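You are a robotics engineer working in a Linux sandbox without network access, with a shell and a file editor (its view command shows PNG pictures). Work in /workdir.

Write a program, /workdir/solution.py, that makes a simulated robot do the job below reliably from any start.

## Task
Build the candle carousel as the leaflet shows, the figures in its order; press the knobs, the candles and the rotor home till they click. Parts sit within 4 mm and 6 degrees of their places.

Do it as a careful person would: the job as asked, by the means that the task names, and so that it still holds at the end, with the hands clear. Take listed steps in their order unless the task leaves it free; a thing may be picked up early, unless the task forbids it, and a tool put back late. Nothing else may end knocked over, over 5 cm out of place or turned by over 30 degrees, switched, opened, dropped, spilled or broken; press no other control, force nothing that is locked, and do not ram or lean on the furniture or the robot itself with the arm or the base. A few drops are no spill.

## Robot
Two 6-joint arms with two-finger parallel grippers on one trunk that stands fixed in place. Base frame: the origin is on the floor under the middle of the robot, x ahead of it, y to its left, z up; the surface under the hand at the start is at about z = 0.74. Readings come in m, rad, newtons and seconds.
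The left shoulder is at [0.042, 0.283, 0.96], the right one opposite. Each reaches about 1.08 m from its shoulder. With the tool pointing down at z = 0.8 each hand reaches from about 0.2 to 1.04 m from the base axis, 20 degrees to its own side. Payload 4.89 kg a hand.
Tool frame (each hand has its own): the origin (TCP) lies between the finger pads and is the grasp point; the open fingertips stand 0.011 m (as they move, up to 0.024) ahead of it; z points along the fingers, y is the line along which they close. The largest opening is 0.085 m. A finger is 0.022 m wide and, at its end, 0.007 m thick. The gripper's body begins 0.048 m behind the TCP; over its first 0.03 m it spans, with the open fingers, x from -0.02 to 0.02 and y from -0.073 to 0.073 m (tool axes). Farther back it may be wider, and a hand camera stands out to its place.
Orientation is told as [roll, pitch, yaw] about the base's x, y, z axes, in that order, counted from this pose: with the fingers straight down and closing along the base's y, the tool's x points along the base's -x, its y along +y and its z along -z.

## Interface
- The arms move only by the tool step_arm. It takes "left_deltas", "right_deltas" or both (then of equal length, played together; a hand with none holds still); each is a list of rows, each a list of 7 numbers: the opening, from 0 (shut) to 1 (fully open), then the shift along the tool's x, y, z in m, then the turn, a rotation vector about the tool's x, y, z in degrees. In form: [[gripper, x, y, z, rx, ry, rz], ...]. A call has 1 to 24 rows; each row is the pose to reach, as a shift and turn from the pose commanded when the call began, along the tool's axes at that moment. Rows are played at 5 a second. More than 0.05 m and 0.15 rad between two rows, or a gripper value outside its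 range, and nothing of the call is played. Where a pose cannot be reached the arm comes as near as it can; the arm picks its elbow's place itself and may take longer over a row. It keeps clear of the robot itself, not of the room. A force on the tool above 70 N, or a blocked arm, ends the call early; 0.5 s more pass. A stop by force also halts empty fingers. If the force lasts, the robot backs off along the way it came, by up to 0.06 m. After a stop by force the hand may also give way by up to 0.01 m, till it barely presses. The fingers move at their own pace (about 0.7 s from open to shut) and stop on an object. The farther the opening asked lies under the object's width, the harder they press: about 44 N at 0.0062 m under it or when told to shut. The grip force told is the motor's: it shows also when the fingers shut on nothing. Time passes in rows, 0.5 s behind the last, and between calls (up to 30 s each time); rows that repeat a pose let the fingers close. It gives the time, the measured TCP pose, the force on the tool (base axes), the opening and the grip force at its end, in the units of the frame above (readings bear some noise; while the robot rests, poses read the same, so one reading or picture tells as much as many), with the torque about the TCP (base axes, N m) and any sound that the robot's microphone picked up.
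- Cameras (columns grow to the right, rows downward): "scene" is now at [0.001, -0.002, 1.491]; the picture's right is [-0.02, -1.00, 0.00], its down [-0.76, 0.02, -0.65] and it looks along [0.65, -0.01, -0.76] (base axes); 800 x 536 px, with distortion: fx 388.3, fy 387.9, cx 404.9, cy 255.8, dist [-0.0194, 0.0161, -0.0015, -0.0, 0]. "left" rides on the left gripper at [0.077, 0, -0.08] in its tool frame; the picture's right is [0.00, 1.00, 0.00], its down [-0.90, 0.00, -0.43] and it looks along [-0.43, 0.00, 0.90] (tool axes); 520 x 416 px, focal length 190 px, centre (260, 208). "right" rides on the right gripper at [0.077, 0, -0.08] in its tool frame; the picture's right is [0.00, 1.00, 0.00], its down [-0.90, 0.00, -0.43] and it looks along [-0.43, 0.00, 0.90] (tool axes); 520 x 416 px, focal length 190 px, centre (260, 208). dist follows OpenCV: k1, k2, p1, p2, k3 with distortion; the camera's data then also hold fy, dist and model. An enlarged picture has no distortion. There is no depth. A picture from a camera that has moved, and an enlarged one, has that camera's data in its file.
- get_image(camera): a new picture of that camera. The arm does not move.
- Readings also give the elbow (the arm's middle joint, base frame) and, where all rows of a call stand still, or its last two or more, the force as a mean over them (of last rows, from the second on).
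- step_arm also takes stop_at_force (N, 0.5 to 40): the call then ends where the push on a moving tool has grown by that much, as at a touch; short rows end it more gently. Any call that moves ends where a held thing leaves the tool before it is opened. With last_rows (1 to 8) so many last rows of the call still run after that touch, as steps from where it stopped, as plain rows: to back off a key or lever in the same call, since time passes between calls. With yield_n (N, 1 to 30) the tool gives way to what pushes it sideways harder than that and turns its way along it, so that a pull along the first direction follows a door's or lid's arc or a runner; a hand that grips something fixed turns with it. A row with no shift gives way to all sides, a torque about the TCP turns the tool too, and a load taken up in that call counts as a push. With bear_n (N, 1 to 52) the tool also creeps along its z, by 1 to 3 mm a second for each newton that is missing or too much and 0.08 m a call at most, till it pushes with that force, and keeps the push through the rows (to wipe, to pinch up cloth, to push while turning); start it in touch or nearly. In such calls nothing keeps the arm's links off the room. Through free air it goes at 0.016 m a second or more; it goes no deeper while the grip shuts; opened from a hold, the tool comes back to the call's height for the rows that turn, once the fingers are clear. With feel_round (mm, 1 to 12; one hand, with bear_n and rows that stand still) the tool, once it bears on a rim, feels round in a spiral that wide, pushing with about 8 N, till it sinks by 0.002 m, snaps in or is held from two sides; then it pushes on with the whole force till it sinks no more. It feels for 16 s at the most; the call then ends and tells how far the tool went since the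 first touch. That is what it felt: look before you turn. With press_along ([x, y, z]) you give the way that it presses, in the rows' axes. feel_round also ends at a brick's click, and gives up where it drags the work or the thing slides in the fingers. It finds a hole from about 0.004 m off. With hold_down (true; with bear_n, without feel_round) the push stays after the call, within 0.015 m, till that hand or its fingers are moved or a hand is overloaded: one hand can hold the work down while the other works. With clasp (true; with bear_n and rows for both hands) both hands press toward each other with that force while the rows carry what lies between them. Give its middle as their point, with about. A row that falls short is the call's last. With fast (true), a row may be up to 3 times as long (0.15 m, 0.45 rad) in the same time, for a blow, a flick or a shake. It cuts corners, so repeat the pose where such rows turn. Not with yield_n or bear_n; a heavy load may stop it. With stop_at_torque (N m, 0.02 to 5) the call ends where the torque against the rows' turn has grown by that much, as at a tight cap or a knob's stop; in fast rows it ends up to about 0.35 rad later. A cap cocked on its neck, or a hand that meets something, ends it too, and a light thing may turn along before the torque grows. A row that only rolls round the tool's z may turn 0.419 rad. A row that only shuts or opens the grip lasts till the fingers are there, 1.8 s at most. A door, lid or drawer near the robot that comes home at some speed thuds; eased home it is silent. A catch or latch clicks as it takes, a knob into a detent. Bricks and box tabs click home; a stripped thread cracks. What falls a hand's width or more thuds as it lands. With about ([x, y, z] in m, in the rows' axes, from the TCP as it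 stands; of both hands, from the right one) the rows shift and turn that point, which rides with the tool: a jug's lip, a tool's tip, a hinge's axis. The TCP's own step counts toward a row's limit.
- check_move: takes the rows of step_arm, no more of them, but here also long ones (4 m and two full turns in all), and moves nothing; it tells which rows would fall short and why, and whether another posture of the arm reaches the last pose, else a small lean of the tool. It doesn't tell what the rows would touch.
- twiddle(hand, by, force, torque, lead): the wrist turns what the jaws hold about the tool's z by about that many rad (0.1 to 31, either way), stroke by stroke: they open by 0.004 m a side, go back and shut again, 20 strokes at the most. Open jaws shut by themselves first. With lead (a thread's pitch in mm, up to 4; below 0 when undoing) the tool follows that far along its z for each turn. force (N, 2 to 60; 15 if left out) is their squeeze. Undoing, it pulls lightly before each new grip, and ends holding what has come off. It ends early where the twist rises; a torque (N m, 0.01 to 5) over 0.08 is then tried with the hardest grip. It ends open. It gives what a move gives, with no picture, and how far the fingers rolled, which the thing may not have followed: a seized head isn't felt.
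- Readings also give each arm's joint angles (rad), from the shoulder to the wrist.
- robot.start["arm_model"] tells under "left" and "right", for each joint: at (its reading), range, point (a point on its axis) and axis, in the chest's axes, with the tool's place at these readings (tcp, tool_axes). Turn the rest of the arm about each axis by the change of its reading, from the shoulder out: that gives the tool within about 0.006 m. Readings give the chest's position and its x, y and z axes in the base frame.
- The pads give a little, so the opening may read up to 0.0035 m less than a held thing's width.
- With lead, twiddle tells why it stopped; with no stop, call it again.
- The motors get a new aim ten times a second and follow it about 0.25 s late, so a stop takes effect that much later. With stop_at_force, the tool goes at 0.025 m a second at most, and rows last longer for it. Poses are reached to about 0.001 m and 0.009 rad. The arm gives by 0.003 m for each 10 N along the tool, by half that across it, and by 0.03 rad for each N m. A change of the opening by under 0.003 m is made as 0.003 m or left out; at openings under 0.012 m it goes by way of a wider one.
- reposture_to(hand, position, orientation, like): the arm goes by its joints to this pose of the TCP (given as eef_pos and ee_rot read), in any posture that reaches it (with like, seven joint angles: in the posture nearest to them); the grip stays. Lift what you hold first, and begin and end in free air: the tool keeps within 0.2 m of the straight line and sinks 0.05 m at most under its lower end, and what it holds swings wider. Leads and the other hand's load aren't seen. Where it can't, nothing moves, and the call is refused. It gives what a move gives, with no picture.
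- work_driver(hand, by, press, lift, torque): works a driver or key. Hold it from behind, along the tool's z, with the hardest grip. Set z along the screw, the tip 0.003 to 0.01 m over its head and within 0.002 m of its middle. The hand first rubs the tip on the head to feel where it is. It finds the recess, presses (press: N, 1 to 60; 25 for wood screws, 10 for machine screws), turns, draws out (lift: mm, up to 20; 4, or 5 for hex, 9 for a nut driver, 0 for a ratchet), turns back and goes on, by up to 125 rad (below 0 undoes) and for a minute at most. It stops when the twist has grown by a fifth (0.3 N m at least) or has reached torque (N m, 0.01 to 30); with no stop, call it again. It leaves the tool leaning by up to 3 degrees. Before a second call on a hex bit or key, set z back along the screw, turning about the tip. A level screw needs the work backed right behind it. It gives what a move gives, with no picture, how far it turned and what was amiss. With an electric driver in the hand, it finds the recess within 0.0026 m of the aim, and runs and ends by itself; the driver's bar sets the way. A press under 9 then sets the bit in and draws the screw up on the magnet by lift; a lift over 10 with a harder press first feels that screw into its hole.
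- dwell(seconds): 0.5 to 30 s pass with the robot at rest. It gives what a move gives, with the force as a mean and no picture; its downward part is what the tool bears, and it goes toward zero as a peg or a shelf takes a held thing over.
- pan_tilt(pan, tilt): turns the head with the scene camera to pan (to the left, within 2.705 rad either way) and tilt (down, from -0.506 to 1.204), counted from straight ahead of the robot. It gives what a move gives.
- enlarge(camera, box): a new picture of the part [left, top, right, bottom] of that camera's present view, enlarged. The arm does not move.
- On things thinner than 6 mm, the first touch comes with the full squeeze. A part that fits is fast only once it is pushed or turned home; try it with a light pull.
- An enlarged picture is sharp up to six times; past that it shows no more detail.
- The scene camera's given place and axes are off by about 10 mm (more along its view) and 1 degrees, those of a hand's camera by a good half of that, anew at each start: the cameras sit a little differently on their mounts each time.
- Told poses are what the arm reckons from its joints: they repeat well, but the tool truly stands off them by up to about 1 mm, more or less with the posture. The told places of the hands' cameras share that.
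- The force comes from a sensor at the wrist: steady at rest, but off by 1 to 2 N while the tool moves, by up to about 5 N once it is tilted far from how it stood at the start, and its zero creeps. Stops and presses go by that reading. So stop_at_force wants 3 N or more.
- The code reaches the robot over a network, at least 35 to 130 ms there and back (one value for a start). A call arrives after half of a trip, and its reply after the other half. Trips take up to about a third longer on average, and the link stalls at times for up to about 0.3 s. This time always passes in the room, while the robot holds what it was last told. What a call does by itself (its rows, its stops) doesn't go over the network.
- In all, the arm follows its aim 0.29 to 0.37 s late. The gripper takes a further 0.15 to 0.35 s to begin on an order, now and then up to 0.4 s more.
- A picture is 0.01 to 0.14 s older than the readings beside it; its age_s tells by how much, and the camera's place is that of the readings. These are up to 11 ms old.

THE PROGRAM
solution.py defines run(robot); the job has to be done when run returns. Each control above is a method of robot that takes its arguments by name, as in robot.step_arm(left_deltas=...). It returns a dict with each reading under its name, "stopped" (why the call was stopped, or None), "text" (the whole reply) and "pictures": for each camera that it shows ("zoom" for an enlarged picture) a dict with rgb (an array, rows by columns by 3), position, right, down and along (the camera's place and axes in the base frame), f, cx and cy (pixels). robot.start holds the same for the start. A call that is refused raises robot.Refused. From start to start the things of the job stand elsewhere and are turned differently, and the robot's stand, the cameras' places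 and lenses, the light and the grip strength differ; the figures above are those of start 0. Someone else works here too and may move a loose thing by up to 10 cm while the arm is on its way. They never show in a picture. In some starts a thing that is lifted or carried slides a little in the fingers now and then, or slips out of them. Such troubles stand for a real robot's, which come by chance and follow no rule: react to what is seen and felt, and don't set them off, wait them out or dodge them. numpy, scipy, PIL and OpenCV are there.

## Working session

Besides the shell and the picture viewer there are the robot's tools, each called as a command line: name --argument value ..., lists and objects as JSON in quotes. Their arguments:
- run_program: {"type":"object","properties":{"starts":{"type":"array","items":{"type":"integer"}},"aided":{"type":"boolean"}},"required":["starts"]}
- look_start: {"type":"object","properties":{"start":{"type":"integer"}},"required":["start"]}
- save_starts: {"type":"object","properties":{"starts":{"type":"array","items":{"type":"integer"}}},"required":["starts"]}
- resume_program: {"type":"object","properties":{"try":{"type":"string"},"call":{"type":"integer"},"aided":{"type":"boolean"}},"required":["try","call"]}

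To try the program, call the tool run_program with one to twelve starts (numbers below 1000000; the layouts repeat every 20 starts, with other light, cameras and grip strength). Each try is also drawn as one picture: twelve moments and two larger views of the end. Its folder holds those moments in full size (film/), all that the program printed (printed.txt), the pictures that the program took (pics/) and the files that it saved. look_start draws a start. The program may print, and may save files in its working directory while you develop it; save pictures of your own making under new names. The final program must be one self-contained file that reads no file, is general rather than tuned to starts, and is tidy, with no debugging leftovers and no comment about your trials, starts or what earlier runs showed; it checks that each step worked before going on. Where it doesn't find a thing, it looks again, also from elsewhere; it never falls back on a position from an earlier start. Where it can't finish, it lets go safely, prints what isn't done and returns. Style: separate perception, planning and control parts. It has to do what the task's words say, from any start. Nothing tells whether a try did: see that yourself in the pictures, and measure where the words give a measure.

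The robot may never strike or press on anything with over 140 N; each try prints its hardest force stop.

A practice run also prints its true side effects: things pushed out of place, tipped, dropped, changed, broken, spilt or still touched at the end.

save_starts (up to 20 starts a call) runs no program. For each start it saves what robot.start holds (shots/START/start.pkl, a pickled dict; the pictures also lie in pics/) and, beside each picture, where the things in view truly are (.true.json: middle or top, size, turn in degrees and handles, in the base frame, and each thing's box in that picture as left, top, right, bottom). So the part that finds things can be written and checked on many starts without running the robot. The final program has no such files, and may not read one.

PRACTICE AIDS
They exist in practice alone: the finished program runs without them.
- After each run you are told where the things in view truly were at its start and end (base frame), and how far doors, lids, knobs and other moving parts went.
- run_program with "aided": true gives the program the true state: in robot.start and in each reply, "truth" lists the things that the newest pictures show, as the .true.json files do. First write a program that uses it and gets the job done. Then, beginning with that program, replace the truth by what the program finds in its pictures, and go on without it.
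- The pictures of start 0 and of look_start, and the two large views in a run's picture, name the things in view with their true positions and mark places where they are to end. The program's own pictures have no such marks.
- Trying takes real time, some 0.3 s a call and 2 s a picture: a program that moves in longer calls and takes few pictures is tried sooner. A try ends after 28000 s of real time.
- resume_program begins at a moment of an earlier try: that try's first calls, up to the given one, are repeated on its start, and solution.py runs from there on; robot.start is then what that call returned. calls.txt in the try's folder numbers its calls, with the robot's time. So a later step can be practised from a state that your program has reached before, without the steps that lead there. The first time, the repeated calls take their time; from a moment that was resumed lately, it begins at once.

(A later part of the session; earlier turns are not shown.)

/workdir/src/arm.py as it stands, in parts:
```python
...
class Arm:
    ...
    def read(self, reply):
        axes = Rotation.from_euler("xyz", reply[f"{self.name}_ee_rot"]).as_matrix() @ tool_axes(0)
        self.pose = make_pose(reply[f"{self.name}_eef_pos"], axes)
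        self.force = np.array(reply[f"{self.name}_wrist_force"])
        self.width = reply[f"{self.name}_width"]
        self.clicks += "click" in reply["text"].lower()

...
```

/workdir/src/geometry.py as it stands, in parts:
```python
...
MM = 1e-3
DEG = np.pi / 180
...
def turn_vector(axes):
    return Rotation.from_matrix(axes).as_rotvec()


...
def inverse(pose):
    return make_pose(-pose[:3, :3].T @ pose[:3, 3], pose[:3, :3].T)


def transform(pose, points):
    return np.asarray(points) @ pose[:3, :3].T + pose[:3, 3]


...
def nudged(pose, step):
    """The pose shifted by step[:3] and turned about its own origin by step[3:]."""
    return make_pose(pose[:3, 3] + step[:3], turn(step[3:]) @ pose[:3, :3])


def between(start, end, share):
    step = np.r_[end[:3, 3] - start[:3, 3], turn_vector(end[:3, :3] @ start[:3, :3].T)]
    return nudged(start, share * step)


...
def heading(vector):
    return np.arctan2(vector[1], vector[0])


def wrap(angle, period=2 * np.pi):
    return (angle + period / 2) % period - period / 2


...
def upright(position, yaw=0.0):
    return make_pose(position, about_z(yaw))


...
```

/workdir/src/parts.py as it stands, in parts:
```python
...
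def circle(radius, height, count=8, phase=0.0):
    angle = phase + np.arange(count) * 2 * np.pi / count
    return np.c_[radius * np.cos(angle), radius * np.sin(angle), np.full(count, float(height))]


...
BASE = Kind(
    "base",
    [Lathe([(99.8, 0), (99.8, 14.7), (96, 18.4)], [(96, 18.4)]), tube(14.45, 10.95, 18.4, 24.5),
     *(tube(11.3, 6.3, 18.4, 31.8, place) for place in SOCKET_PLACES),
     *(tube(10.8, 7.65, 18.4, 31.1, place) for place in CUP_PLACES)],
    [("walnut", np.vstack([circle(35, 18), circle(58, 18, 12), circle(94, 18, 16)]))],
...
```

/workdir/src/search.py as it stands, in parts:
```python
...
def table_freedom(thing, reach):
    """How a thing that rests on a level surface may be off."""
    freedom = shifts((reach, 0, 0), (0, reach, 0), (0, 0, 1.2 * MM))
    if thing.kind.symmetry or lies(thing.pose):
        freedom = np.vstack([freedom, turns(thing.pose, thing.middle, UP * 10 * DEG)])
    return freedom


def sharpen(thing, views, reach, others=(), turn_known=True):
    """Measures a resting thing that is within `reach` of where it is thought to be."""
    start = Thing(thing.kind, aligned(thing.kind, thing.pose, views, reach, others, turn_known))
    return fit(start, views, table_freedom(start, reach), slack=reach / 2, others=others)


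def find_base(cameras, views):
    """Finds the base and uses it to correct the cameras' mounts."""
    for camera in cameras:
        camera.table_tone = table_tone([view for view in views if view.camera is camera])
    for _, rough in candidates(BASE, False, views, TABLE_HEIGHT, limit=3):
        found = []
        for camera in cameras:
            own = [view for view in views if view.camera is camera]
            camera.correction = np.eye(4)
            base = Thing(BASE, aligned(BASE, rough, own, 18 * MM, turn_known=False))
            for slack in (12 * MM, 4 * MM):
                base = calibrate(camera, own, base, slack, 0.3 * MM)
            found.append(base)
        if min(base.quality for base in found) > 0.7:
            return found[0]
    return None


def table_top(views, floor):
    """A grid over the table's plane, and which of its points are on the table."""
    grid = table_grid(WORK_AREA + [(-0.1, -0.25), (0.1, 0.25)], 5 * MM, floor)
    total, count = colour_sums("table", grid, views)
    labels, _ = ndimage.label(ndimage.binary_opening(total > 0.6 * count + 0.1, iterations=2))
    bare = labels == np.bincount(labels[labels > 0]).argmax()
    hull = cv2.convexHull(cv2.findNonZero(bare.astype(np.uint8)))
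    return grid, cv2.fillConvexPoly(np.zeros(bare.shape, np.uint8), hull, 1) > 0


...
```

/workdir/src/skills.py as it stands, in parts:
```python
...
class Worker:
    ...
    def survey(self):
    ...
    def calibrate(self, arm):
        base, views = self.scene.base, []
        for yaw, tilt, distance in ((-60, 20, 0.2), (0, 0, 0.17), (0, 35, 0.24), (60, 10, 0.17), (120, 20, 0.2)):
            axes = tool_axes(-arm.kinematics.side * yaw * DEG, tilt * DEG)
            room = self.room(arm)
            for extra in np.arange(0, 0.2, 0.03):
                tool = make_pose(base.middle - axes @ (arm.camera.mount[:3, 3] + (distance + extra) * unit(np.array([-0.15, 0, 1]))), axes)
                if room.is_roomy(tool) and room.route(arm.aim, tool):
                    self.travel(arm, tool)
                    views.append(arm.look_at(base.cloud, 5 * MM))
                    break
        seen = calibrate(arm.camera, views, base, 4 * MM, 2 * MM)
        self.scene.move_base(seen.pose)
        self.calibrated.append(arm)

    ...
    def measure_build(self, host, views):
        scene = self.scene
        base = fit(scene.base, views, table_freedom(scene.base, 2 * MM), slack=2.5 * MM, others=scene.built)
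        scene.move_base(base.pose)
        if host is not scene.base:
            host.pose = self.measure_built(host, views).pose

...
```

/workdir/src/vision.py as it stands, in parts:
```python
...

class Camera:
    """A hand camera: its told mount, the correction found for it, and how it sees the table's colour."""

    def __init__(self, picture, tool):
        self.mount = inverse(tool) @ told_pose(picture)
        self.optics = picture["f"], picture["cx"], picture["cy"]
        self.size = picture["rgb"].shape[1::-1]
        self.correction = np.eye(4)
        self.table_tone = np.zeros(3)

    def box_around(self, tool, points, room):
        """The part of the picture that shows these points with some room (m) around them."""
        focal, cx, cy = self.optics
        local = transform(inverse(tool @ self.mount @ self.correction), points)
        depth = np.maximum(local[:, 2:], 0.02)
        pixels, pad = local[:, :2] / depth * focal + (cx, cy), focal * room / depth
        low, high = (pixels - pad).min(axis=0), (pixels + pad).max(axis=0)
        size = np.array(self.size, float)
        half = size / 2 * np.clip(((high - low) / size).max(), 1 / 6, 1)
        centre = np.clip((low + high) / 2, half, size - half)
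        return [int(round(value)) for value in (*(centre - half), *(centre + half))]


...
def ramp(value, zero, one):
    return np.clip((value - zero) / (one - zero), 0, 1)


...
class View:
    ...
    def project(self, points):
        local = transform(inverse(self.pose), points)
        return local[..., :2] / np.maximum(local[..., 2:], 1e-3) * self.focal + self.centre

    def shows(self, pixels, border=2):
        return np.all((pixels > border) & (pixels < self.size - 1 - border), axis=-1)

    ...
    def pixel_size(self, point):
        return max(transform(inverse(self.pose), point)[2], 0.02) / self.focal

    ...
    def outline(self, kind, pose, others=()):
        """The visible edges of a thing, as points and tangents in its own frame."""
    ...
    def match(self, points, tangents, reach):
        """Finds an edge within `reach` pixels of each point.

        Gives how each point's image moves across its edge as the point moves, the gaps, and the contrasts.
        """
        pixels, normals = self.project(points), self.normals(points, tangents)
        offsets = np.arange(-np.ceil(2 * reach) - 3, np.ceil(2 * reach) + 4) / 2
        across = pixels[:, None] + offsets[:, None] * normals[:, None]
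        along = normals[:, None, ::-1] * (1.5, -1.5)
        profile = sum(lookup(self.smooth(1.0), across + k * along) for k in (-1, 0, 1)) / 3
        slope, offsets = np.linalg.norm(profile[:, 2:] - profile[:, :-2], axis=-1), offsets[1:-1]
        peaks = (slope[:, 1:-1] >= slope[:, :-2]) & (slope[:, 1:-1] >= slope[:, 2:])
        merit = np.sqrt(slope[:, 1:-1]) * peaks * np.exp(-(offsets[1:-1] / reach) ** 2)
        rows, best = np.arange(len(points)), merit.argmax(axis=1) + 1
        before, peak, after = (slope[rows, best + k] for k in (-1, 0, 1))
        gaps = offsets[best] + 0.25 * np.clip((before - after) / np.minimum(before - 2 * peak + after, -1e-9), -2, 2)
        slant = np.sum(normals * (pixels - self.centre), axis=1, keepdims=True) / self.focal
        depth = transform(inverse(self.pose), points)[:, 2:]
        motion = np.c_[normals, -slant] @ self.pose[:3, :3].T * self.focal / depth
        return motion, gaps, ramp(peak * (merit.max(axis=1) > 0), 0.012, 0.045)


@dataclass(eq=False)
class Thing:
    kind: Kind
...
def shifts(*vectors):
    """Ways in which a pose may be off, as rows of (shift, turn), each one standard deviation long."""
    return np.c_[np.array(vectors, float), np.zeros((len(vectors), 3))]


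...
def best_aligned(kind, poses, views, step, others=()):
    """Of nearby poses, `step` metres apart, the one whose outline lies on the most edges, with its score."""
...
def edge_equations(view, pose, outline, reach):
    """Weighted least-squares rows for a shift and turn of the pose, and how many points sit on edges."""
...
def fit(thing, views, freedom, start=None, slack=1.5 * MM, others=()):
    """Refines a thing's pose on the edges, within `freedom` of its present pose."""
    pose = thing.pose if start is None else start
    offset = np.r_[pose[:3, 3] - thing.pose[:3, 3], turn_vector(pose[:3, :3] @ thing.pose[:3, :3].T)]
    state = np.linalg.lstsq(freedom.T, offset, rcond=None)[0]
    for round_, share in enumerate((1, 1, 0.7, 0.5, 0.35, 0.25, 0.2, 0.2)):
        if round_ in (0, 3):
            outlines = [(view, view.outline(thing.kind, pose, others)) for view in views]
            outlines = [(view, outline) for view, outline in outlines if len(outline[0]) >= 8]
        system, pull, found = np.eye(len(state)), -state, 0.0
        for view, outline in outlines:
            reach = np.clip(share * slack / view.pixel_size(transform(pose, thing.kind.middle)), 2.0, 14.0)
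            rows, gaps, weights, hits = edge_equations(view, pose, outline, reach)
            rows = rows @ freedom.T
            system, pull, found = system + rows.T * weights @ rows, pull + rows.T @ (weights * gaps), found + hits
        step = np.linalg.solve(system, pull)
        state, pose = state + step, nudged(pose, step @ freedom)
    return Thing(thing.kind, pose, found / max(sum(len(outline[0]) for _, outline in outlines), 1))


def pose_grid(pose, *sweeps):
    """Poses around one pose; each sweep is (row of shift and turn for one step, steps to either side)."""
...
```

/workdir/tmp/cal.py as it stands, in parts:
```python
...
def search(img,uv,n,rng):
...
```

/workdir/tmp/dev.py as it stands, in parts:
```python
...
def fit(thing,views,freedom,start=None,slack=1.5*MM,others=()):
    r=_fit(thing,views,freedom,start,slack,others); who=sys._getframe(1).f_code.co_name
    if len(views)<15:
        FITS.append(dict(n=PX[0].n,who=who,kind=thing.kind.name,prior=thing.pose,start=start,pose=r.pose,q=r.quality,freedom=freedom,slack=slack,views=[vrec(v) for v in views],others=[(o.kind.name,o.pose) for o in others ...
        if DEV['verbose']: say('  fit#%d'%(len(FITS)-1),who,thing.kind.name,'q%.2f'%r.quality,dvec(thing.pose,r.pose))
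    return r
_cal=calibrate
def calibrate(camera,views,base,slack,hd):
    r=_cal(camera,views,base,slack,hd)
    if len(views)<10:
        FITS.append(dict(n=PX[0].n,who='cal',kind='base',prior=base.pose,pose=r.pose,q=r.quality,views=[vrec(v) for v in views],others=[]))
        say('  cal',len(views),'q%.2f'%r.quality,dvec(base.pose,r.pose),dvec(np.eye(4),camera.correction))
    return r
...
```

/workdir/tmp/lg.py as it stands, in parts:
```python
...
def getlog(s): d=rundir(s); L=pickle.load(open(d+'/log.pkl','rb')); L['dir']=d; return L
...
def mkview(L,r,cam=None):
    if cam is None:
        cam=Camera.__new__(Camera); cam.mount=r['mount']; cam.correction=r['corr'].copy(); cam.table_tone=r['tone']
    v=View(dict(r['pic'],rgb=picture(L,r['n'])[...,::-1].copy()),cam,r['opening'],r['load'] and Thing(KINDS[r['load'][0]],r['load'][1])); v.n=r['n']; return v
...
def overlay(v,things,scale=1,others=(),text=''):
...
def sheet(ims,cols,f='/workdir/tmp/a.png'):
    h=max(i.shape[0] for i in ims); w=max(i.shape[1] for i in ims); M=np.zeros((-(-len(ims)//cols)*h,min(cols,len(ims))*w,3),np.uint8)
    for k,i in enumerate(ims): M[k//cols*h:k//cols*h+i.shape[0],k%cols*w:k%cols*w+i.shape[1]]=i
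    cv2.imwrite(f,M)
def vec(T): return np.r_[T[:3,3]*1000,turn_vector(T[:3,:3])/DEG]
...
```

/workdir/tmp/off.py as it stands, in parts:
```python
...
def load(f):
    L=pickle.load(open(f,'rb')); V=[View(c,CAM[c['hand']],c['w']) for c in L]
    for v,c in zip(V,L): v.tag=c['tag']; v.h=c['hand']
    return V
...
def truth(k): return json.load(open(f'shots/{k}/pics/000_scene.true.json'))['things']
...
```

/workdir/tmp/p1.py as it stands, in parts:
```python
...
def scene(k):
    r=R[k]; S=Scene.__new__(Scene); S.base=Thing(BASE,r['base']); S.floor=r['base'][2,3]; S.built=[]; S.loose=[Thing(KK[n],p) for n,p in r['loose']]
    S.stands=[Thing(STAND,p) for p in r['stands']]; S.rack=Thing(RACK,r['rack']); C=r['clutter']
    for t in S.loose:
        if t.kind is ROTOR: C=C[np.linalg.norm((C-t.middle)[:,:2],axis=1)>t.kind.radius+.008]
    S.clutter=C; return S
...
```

View /workdir/tmp/a.png

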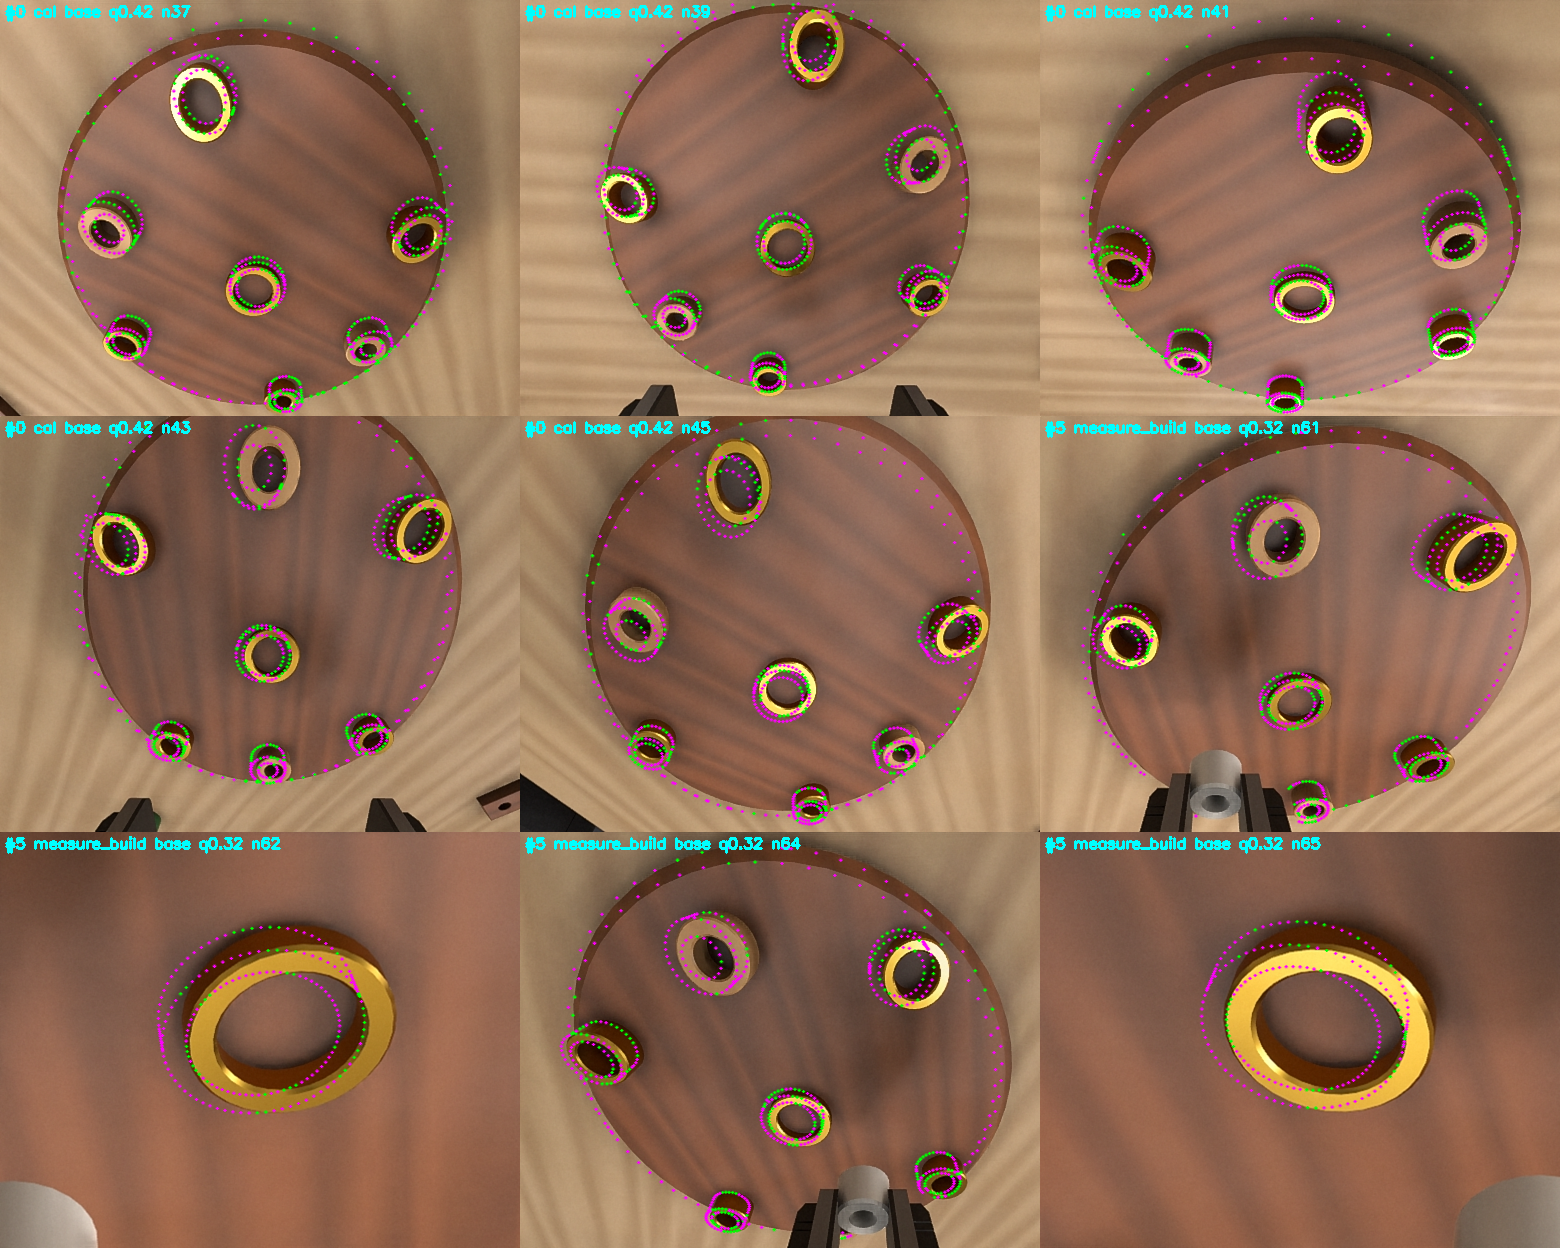

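```bash
cd /workdir && python - <<'E'
s=open('src/vision.py').read()
s=s.replace('''        gaps = offsets[best] + 0.25 * np.clip((before - after) / np.minimum(before - 2 * peak + after, -1e-9), -2, 2)
        slant = np.sum(normals * (pixels - self.centre), axis=1, keepdims=True) / self.focal
        depth = transform(inverse(self.pose), points)[:, 2:]
        motion = np.c_[normals, -slant] @ self.pose[:3, :3].T * self.focal / depth
        return motion, gaps, ramp(peak * (merit.max(axis=1) > 0), 0.012, 0.045)
''','''        gaps = offsets[best] + 0.25 * np.clip((before - after) / np.minimum(before - 2 * peak + after, -1e-9), -2, 2)
        return self.motion(points, normals), gaps, ramp(peak * (merit.max(axis=1) > 0), 0.012, 0.045)

    def motion(self, points, directions):
        """How fast each point's image moves in its direction as the point moves along x, y and z."""
        slant = np.sum(directions * (self.project(points) - self.centre), axis=1, keepdims=True) / self.focal
        depth = transform(inverse(self.pose), points)[:, 2:]
        return np.c_[directions, -slant] @ self.pose[:3, :3].T * self.focal / depth
''')
i=s.index('def calibrate(')
s=s[:i]+'''def point_equations(view, pose, points, targets):
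    """Least-squares rows, gaps and weights that bring points of a thing onto given pixels."""
    points, directions = np.tile(transform(pose, points), (2, 1)), np.repeat(np.eye(2), len(points), axis=0)
    motion = view.motion(points, directions)
    gaps = np.sum((np.tile(targets, (2, 1)) - view.project(points)) * directions, axis=1)
    return np.c_[motion, np.cross(points - pose[:3, 3], motion)], gaps, np.ones(len(gaps))


def calibration_step(camera, prior, pose, equations, height_doubt):
    """One step toward the camera mount and base pose that meet each (view, rows, gaps, weights)."""
    base_freedom = np.diag([0.02, 0.02, height_doubt, 0.001, 0.001, 0.05])
    mount_freedom = np.diag([0.006, 0.006, 0.01, 0.012, 0.012, 0.012])
    system = np.eye(12)
    pull = -np.r_[offset(prior, pose) / base_freedom.diagonal(),
                  offset(np.eye(4), camera.correction) / mount_freedom.diagonal()]
    for view, rows, gaps, weights in equations:
        axes, lever = view.pose[:3, :3], pose[:3, 3] - view.pose[:3, 3]
        own = -np.c_[rows[:, :3] @ axes, (rows[:, 3:] + np.cross(lever, rows[:, :3])) @ axes]
        rows = np.c_[rows @ base_freedom, own @ mount_freedom]
        system, pull = system + rows.T * weights @ rows, pull + rows.T @ (weights * gaps)
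    step = np.linalg.solve(system, pull)
    camera.correction = camera.correction @ nudged(np.eye(4), mount_freedom @ step[6:])
    return nudged(pose, base_freedom @ step[:6])


def calibrate(camera, views, base, slack, height_doubt, sightings=()):
    """Finds the camera's true mount, with the base's pose, from views of the base from several sides.

    sightings: (view, the base as that view alone shows it), to start from where the mount is far off.
    """
    pose, points = base.pose, circle(70, 25) * MM
    targets = [(view, view.project(transform(seen.pose, points))) for view, seen in sightings]
    for _ in range(3 if targets else 0):
        equations = [(view, *point_equations(view, pose, points, pixels)) for view, pixels in targets]
        pose = calibration_step(camera, base.pose, pose, equations, height_doubt)
    for round_, share in enumerate((1, 1, 0.7, 0.5, 0.3, 0.2, 0.1, 0.1, 0.1, 0.1)):
        if round_ in (0, 4):
            outlines = [(view, view.outline(BASE, pose)) for view in views]
            outlines = [(view, outline) for view, outline in outlines if len(outline[0]) >= 40]
        reaches = [np.clip(share * slack / view.pixel_size(pose[:3, 3]), 2.0, 10.0) for view, _ in outlines]
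        found = [(view, *edge_equations(view, pose, outline, reach)) for (view, outline), reach in zip(outlines, reaches)]
        pose = calibration_step(camera, base.pose, pose, [each[:4] for each in found], height_doubt)
    return Thing(BASE, pose, sum(each[4] for each in found) / max(sum(len(outline[0]) for _, outline in outlines), 1))
'''
s=s.replace('''    offset = np.r_[pose[:3, 3] - thing.pose[:3, 3], turn_vector(pose[:3, :3] @ thing.pose[:3, :3].T)]
    state = np.linalg.lstsq(freedom.T, offset, rcond=None)[0]''','''    state = np.linalg.lstsq(freedom.T, offset(thing.pose, pose), rcond=None)[0]''')
open('src/vision.py','w').write(s)
s=open('src/geometry.py').read()
s=s.replace('''def between(start, end, share):
    step = np.r_[end[:3, 3] - start[:3, 3], turn_vector(end[:3, :3] @ start[:3, :3].T)]
    return nudged(start, share * step)
''','''def offset(start, end):
    """The step that nudges one pose into another."""
    return np.r_[end[:3, 3] - start[:3, 3], turn_vector(end[:3, :3] @ start[:3, :3].T)]


def between(start, end, share):
    return nudged(start, share * offset(start, end))
''')
open('src/geometry.py','w').write(s)
s=open('src/search.py').read()
s=s.replace('''def table_top(''','''def recalibrate(camera, views, base):
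    """Corrects a camera's mount anew, from close views of the base."""
    sightings = []
    for view in views:
        sweeps = [(row, 4) for row in shifts(*np.eye(3) * 3 * MM)]
        start = Thing(BASE, best_aligned(BASE, pose_grid(base.pose, *sweeps), [view], 3 * MM)[1])
        seen = fit(start, [view], np.diag([0.005] * 3 + [0.02] * 3), slack=3 * MM)
        if seen.quality > 0.7:
            sightings.append((view, seen))
    return calibrate(camera, views, base, 2 * MM, 2 * MM, sightings)


def table_top(''')
open('src/search.py','w').write(s)
s=open('src/skills.py').read()
s=s.replace("seen = calibrate(arm.camera, views, base, 4 * MM, 2 * MM)","seen = recalibrate(arm.camera, views, base)")
open('src/skills.py','w').write(s)
s=open('tmp/dev.py').read()
s=s.replace("def calibrate(camera,views,base,slack,hd):\n    r=_cal(camera,views,base,slack,hd)","def calibrate(camera,views,base,*a):\n    r=_cal(camera,views,base,*a)").replace("if len(views)<15:","if len(views)<15 and who!='recalibrate':")
open('tmp/dev.py','w').write(s)
E
cat > tmp/q.py <<'E'
exec(open('tmp/lg.py').read())
L=getlog('011'); F=L['fits'][0]; V=[mkview(L,r) for r in F['views']]; cam=V[0].camera
for v in V: v.camera=cam
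cam.correction=pickle.load(open('tmp/cals.pkl','rb'))[1][0]['left'][0]; print(vec(cam.correction),vec(F['prior']))
t0=time.time(); t=recalibrate(cam,V,Thing(BASE,F['prior'])); print(vec(t.pose),t.quality,vec(cam.correction),time.time()-t0)
sheet([overlay(v,[t]) for v in V],3)
E
python tmp/q.py
```

```text
[ 0.53  0.23 -4.14 -0.08  0.06 -0.05] [418.45  48.11 740.     0.01   0.03 122.94]
[424.05  50.   739.62   0.03   0.03 122.34] 0.9622014573227275 [-0.36  0.69 -3.09  0.    0.16 -0.07] 0.49692511558532715
```

View /workdir/tmp/a.png

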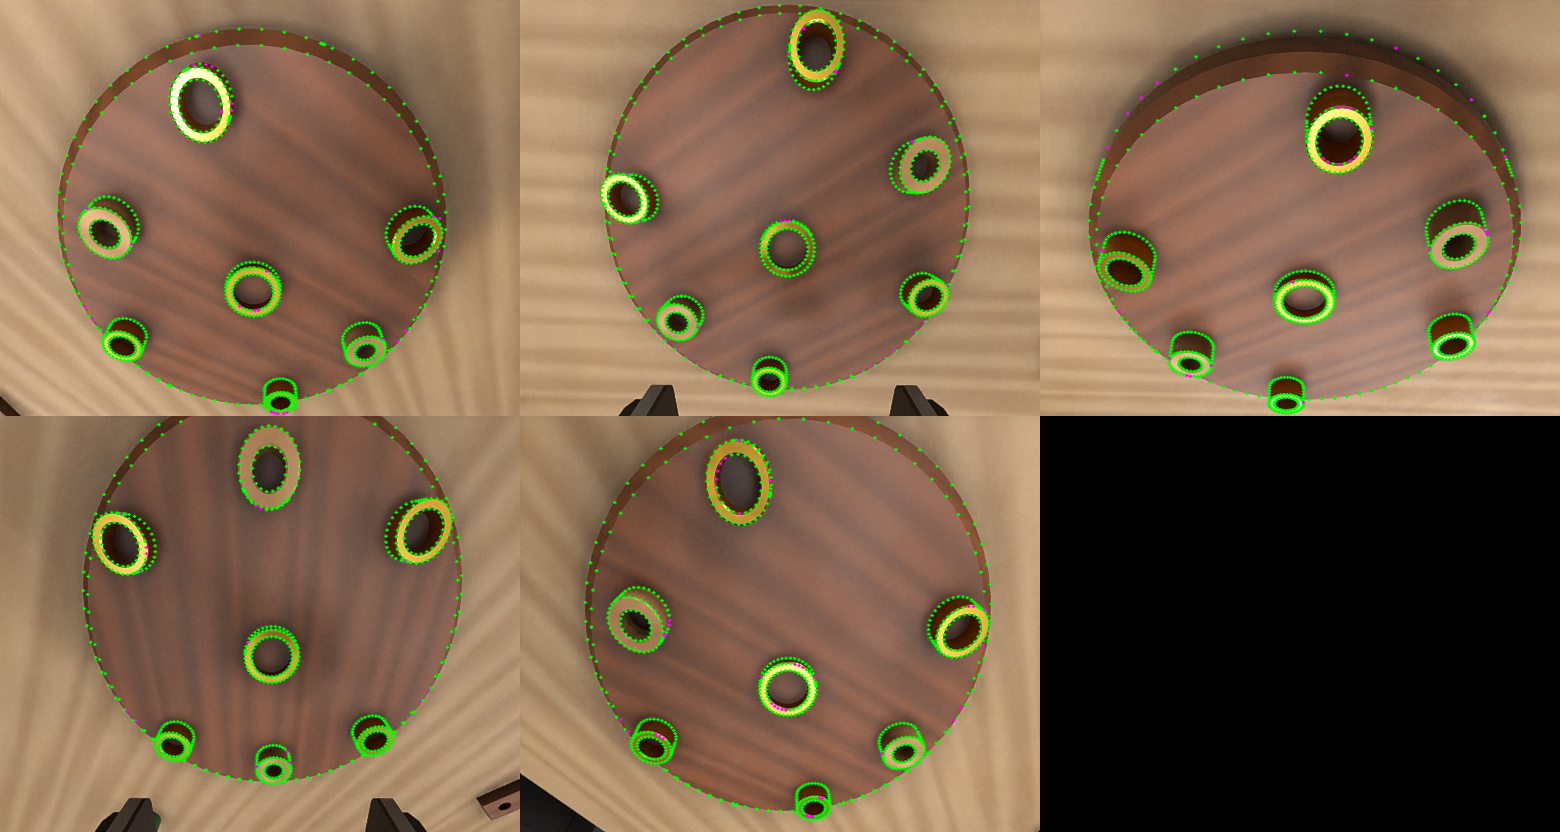

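```bash
cd /workdir && python - <<'E'
s=open('src/vision.py').read()
a=s.index('def calibration_step'); b=s.index('def calibrate(')
s=s[:a]+'''def calibration_step(prior, pose, equations, height_doubt):
    """One step toward the camera mounts and the base pose that meet each (view, rows, gaps, weights)."""
    cameras = list(dict.fromkeys(view.camera for view, *_ in equations))
    doubts = np.r_[0.02, 0.02, height_doubt, 0.001, 0.001, 0.05, np.tile(MOUNT_DOUBT, len(cameras))]
    system = np.eye(len(doubts))
    pull = -np.concatenate([offset(prior, pose), *(offset(np.eye(4), each.correction) for each in cameras)]) / doubts
    for view, rows, gaps, weights in equations:
        axes, lever = view.pose[:3, :3], pose[:3, 3] - view.pose[:3, 3]
        own = -np.c_[rows[:, :3] @ axes, (rows[:, 3:] + np.cross(lever, rows[:, :3])) @ axes]
        rows = np.hstack([rows, *(own * (each is view.camera) for each in cameras)]) * doubts
        system, pull = system + rows.T * weights @ rows, pull + rows.T @ (weights * gaps)
    steps = (np.linalg.solve(system, pull) * doubts).reshape(-1, 6)
    for camera, step in zip(cameras, steps[1:]):
        camera.correction = camera.correction @ nudged(np.eye(4), step)
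    return nudged(pose, steps[0])


'''+s[b:]
s=s.replace('''def calibrate(camera, views, base, slack, height_doubt, sightings=()):
    """Finds the camera's true mount, with the base's pose, from views of the base from several sides.

    sightings: (view, the base as that view alone shows it), to start from where the mount is far off.''','''def calibrate(views, base, slack, height_doubt, sightings=()):
    """Finds the cameras' true mounts, with the base's pose, from views of the base from several sides.

    sightings: (view, the base where that view shows it), to start from if a mount is far off.''')
s=s.replace("calibration_step(camera, base.pose","calibration_step(base.pose")
s=s.replace('''

class Camera:''','''
MOUNT_DOUBT = (0.006, 0.006, 0.01, 0.012, 0.012, 0.012)


class Camera:''',1)
open('src/vision.py','w').write(s)
s=open('src/search.py').read()
s=s.replace('''        found = []
        for camera in cameras:
            own = [view for view in views if view.camera is camera]
''','''        sightings = []
        for camera in cameras:
            own = [view for view in views if view.camera is camera]
''').replace('''                base = calibrate(camera, own, base, slack, 0.3 * MM)
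            found.append(base)
        if min(base.quality for base in found) > 0.7:
            return found[0]
''','''                base = calibrate(own, base, slack, 0.3 * MM)
            sightings += [(view, base) for view in own if view.shows(view.project(base.middle))]
        for _, seen in sightings:
            seen.pose = nearest_turn(seen, base.pose)
        base = calibrate(views, base, 3 * MM, 0.3 * MM, sightings)
        if base.quality > 0.7:
            return base
''').replace('''def find_base(''','''def nearest_turn(thing, pose):
    """Of the poses in which a thing looks the same, the one that is turned most like this pose."""
    yaw = heading((inverse(thing.pose) @ pose)[:3, 0])
    return thing.pose @ upright((0, 0, 0), yaw - wrap(yaw, 2 * np.pi / thing.kind.symmetry))


def find_base(''').replace("def recalibrate(camera, views, base):","def recalibrate(views, base):").replace("calibrate(camera, views, base, 2 * MM","calibrate(views, base, 2 * MM")
open('src/search.py','w').write(s)
s=open('src/skills.py').read()
s=s.replace("recalibrate(arm.camera, views, base)","recalibrate(views, base)")
s=s.replace("base = fit(scene.base, views, table_freedom(scene.base, 2 * MM), slack=2.5 * MM, others=scene.built)","base = sharpen(scene.base, views, 4 * MM, scene.built)")
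open('src/skills.py','w').write(s)
s=open('tmp/dev.py').read()
s=s.replace("def calibrate(camera,views,base,*a):\n    r=_cal(camera,views,base,*a)","def calibrate(views,base,*a):\n    r=_cal(views,base,*a); camera=views[0].camera")
open('tmp/dev.py','w').write(s)
E
cat > tmp/t5.py <<'E'
exec(open('tmp/off.py').read())
from search import *
import multiprocessing as mp
def one(k):
    cams,V=survey(k); tr=truth(k)[0]; t0=time.time()
    b=find_base(list(cams.values())[::-1],V)
    print(k,'q%.2f'%b.quality,(b.middle-tr['centre'])*1000,'%.1f'%wrap(heading(b.pose[:3,0])/DEG-tr['yaw'],180),*[vec(c.correction) for c in cams.values()],'%.0fs'%(time.time()-t0),flush=True)
    return {h:(c.correction,c.table_tone) for h,c in cams.items()},b.pose
with mp.Pool(2) as p: R=p.map(one,range(20),1)
pickle.dump(R,open('tmp/cals.pkl','wb'))
E
python tmp/t5.py;  ./mk "DEV['stop']=4"
```

```text
1 q0.95 [-0.11  0.2  -0.11] 0.2 [ 2.35  0.04 -3.37 -0.05 -0.1   0.04] [-1.05 -0.37 -0.13  0.64  0.78  0.03] 2s
0 q0.95 [ 0.58  1.14 -0.03] 0.4 [-2.54  0.97 -9.19 -0.48 -0.2  -0.32] [ -1.24   4.25 -13.91   0.19  -0.97   0.14] 2s
2 q0.94 [ 1.6  -0.71 -0.42] -0.6 [ 0.99  5.95  3.67 -0.32 -0.49  0.34] [ 5.22 -5.1  -6.01 -0.1  -0.54  0.06] 2s
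3 q0.96 [ 0.18 -0.31 -0.82] 0.2 [-1.85 -0.84  3.99  0.02 -0.17  0.25] [ 5.66 -3.7   2.62  0.46 -0.47  0.16] 2s
4 q0.93 [ 0.22  0.78 -0.43] 0.4 [2.95 0.28 1.63 0.14 0.09 0.42] [ 4.55 -0.96  4.93  0.57  0.08 -0.43] 2s
5 q0.96 [ 0.09  0.14 -0.39] 0.4 [-0.22 -1.51 -1.14  0.68  0.33 -0.37] [ 3.79 -1.29 -4.91 -0.01  0.45  0.76] 2s
6 q0.94 [ 0.02  0.   -0.01] 0.0 [ 1.97 -2.06 10.3  -0.27 -0.17 -0.  ] [-2.24 -7.29  0.37 -0.14  0.14 -0.28] 2s
7 q0.96 [ 0.06  0.1  -0.11] 0.1 [ 4.46  1.07 -7.13 -0.61 -0.63 -0.07] [ 3.52  6.36  3.15 -0.03  0.15 -0.06] 2s
8 q0.96 [0.35 0.34 0.21] -0.0 [1.09 0.53 8.21 0.11 0.1  0.13] [ 2.72 -0.59 -7.57  0.09 -0.87  0.12] 2s
9 q0.96 [-0.65  0.11  0.35] -0.1 [-3.28  1.62 -5.13 -0.22  0.54  0.39] [ 5.29 -2.28 -6.24 -0.17  0.46  0.2 ] 2s
10 q0.96 [0.33 0.56 0.04] 0.3 [ -4.61   5.52 -12.41  -0.18   0.94   0.48] [-0.59  2.27  2.15 -0.31  0.1  -0.29] 2s
11 q0.94 [-0.55 -0.88  0.12] -0.2 [ 1.37 -0.7  -8.18 -0.23 -0.25  0.08] [ 4.27  2.3  -7.29  0.27 -0.26 -1.14] 2s
12 q0.96 [0.06 0.02 0.1 ] 0.0 [-0.45  7.99 -2.03  0.32 -0.47  0.19] [-8.26  5.4   3.11  0.04  0.33  0.13] 2s
13 q0.96 [0.09 0.63 0.12] -0.4 [ -2.84   7.22 -10.23  -0.84  -0.11  -0.41] [ 1.42 -3.07  8.15  0.33 -0.37 -0.01] 2s
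14 q0.94 [-0.42 -1.38 -0.23] -0.3 [ 1.57 -1.33  5.65  0.1  -0.35  0.38] [-1.7  -3.13  2.8   0.01  0.02  0.28] 2s
15 q0.95 [-0.76  0.3  -0.14] -0.5 [ 1.21 -3.38 18.15  0.37  0.   -0.07] [ 0.01  2.21  0.24 -0.16  0.2   0.51] 2s
16 q0.96 [-0.33  0.34  0.02] 0.5 [ 7.04 -0.3  -8.98  0.64 -0.19  0.17] [ 8.75 -3.67  8.62 -0.32 -0.32 -0.44] 2s
17 q0.96 [-0.59  0.54  0.2 ] -0.1 [ 4.2   2.1  -3.13  0.27  0.02  0.09] [ 1.   -4.19 -7.94  0.15  0.12  0.09] 2s
18 q0.95 [0.1  0.85 0.11] -0.2 [-4.09  3.48 -1.37  0.02 -0.15  0.31] [ 3.09  3.39 -3.18  0.23  0.11  0.17] 2s
19 q0.96 [ 2.13 -0.84 -0.76] 0.5 [-3.87  5.18  0.29  0.09  0.28 -0.13] [ 4.54 -3.23 -3.75  0.45 -0.35 -0.  ] 2s
1748 lines
```

run_program --starts '[1]'

```text
start 1: the program ran to its end; ended at 139 s after 86 calls; force stops 0; side effects: none; picture: runs/012_start1/film.png
truly, at the start (base frame, m): carousel base middle [0.423, 0.051, 0.756], turned 122.0 degrees; spindle bearing middle [0.652, -0.296, 0.749], turned -140.0 degrees; carousel spindle middle [0.672, -0.148, 0.832], turned 92.0 degrees; carousel turntable middle [0.489, 0.288, 0.752], turned -157.0 degrees; wooden fir middle [0.409, -0.14, 0.766], turned -166.0 degrees; wooden snowman middle [0.55, -0.278, 0.763], turned 140.0 degrees; wooden gnome middle [0.546, -0.177, 0.766], turned 55.0 degrees; carousel post middle [0.669, -0.079, 0.819], turned 92.0 degrees; carousel post middle [0.675, -0.217, 0.819], turned 92.0 degrees; carousel crossbar middle [0.684, 0.107, 0.745], turned -109.0 degrees; post knob middle [0.867, -0.204, 0.749], turned 33.0 degrees; post knob middle [0.776, -0.166, 0.749], turned 1.0 degrees; carousel rotor middle [0.672, 0.306, 0.761], turned 101.0 degrees; carousel candle middle [0.617, -0.081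, 0.778], turned 92.0 degrees; carousel candle middle [0.619, -0.127, 0.778], turned 92.0 degrees; carousel candle middle [0.621, -0.173, 0.778], turned 92.0 degrees
truly, at the end (base frame, m): carousel base middle [0.423, 0.051, 0.756], turned 122.0 degrees; spindle bearing middle [0.423, 0.051, 0.767], turned -140.0 degrees; carousel spindle middle [0.376, 0.139, 0.777], turned -137.0 degrees; carousel turntable middle [0.489, 0.288, 0.752], turned -157.0 degrees; wooden fir middle [0.409, -0.14, 0.766], turned -166.0 degrees; wooden snowman middle [0.55, -0.278, 0.763], turned 140.0 degrees; wooden gnome middle [0.546, -0.177, 0.766], turned 55.0 degrees; carousel post middle [0.669, -0.079, 0.819], turned 92.0 degrees; carousel post middle [0.675, -0.217, 0.819], turned 92.0 degrees; carousel crossbar middle [0.684, 0.107, 0.745], turned -109.0 degrees; post knob middle [0.867, -0.204, 0.749], turned 33.0 degrees; post knob middle [0.776, -0.166, 0.749], turned 1.0 degrees; carousel rotor middle [0.672, 0.306, 0.761], turned 101.0 degrees; carousel candle middle [0.617, -0.081, 0.778], turned 92.0 degrees; carousel candle middle [0.619, -0.127, 0.778], turned 92.0 degrees; carousel candle middle [0.621, -0.173, 0.778], turned 92.0 degrees
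.   0.6] w18.7 err [ 0.1 -0.3  0. ] part [ 9.  33.9 64.1]
[62]   fit#4 sharpen base q0.94 [-0.2 -0.2  0.2 -0.  -0.   0. ]
[63]   play 3  True F [-1.1 -0.5  1.2] w18.7 err [-0.2  0.  -0.1] part [ 0.   0.2 44.4]
[64]   fit#5 measure_load bearing q0.51 [ 0.4 -1.   1.3  0.3 -0.1  0.1]
[65]   play 3  True F [-0.9 -0.7  0. ] w18.7 err [-1.  -0.6 -0.4] part [ 0.1  1.  27.1]
[67]   play 7 4 True F [-1.  -0.9  0.6] w18.5 err [ 0.  -0.8 -0.6] part [-0.6  0.3 19.9]
[68]   play 7 6 True F [-1.  -0.7  3.5] w18.5 err [ 0.  -0.5  0.5] part [-0.4  0.1 14.9]
[69]   play 1  True F [-0.5 -0.2  1.5] w25.5 err [-0.1 -0.4 -0.2] part [-0.2  0.1 14.2]
[72]   fit#6 measure_built bearing q0.88 [-0.5 -0.6  3.2 -3.9 -0.7  0. ]
[72]  built bearing [-0.6  0.9 18.2] lean 3.8
[72] STEP 1 spindle 
[72]  plan spindle left pick 92/-0/0 place 92/-4/-1 cost 0.2
[75]   play 3  True F [ 0.2  0.4 -0.2] w16.5 err [ 0.1  0.7 -0.6] part 
[76]   fit#7 sharpen spindle q0.94 [-0.4 -0.2 -0.5  0.   0.   0. ]
[77]   play 3  True F [-0.2  0.1  0. ] w16.5 err [ 0.1 -0.5 -0.4] part 
[78]   play 9 4 True F [0.2 0.  0. ] w16.5 err [ 0.3 -0.4  0.1] part 
[79]   fit#8 take spindle q0.92 [ 0.   0.  -0.2  0.   0.   0. ]
[80]   play 1  True F [ 0.  -0.2  0. ] w5.5 err [ 0.3 -0.4 -0.3] part 
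[81]   play 6 12 True F [-0.3  0.3 -0.5] w5.5 err [ 0.3 -0.3  0.1] part [-301.5 -102.    31.1]
[82]   fit#9 measure_load spindle q0.88 [-0.5  0.1 -0.2 -0.   0.2  0. ]
[86]   ! stopped in row 3 (left hand): the held thing left the tool; the commanded pose is now the measured one
[86]   play 3  False F [-0.1  0.3 -0.3] w0.0 err [0. 0. 0.] part [17.2 29.8 74.5]
Traceback (most recent call last):
  File "solution.py", line 1765, in run
    else: _run(px)
          ~~~~^^^^
  File "solution.py", line 1678, in run
    worker.build(step)
    ~~~~~~~~~~~~^^^^^^
  File "solution.py", line 1738, in g
    r=f(s,*a,**k)
  File "solution.py", line 1671, in build
    self.put_in(transfer.arm, step, make_pose(axes=about_z(heading(spin[:3, 0]))))
    ~~~~~~~~~~~^^^^^^^^^^^^^^^^^^^^^^^^^^^^^^^^^^^^^^^^^^^^^^^^^^^^^^^^^^^^^^^^^^^
  File "solution.py", line 1642, in put_in
    top, views = self.look_over(arm, tool_at(0), depth + 0.04, sights)
                 ~~~~~~~~~~~~~~^^^^^^^^^^^^^^^^^^^^^^^^^^^^^^^^^^^^^^^
  File "solution.py", line 1557, in look_over
    arm.move(second)
    ~~~~~~~~^^^^^^^^
  File "solution.py", line 1454, in move
    raise Trouble("the arm did not arrive")
<run_path>.Trouble: the arm did not arrive

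real 139 s, calls 86
```

```bash
cd /workdir && cut -c1-200 runs/012_start1/printed.txt | head -20; python tmp/lg.py 012 1 2:2 3 5 6:1 7 9
```

```text
[2]   play 3  True F [ 0.4  0.5 -0.2] w85.3 err [-0.3  0.  -0.1] part 
[19]   play 2  True F [ 0.  -0.3  0.1] w85.3 err [-0.4 -0.  -0.4] part 
[34] STEP 0 bearing 
[34]  plan bearing left pick 105/-15/0 place 107/-15/0 cost 1.8
[45]   cal 5 q0.96 [ 1.8 -0.2 -0.6  0.   0.   0.4] [-0.5  0.5 -2.8  0.   0.3 -0.2]
[49]   play 3  True F [-0.9 -1.1  1. ] w30.0 err [-0.1 -0.8 -0. ] part 
[50]   fit#1 sharpen bearing q0.87 [-0.5 -0.4 -1.6  0.   0.   0. ]
[51]   play 3  True F [-1.3 -0.9  1. ] w30.0 err [-0.6 -0.2 -0. ] part 
[52]   play 9 4 True F [-1.3 -0.7  0.8] w30.0 err [-0.1 -0.1 -0.2] part 
[53]   fit#2 take bearing q0.86 [ 0.1 -0.   0.   0.   0.   0. ]
[54]   play 1  True F [-1.4 -0.6  1.2] w18.7 err [-0.2 -0.1 -0. ] part 
[55]   play 5 12 True F [-1.  -0.9  0.2] w18.7 err [-0.3 -0.4 -0.8] part [-416.1   -5.4   25.1]
[56]   fit#3 measure_load bearing q0.63 [-0.4  1.3 -3.3 -3.4 -0.2 -0.1]
[60]   play 3  True F [-0.4  0.   0.6] w18.7 err [ 0.1 -0.3  0. ] part [ 9.  33.9 64.1]
[62]   fit#4 sharpen base q0.94 [-0.2 -0.2  0.2 -0.  -0.   0. ]
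[63]   play 3  True F [-1.1 -0.5  1.2] w18.7 err [-0.2  0.  -0.1] part [ 0.   0.2 44.4]
[64]   fit#5 measure_load bearing q0.51 [ 0.4 -1.   1.3  0.3 -0.1  0.1]
[65]   play 3  True F [-0.9 -0.7  0. ] w18.7 err [-1.  -0.6 -0.4] part [ 0.1  1.  27.1]
[67]   play 7 4 True F [-1.  -0.9  0.6] w18.5 err [ 0.  -0.8 -0.6] part [-0.6  0.3 19.9]
[68]   play 7 6 True F [-1.  -0.7  3.5] w18.5 err [ 0.  -0.5  0.5] part [-0.4  0.1 14.9]
```

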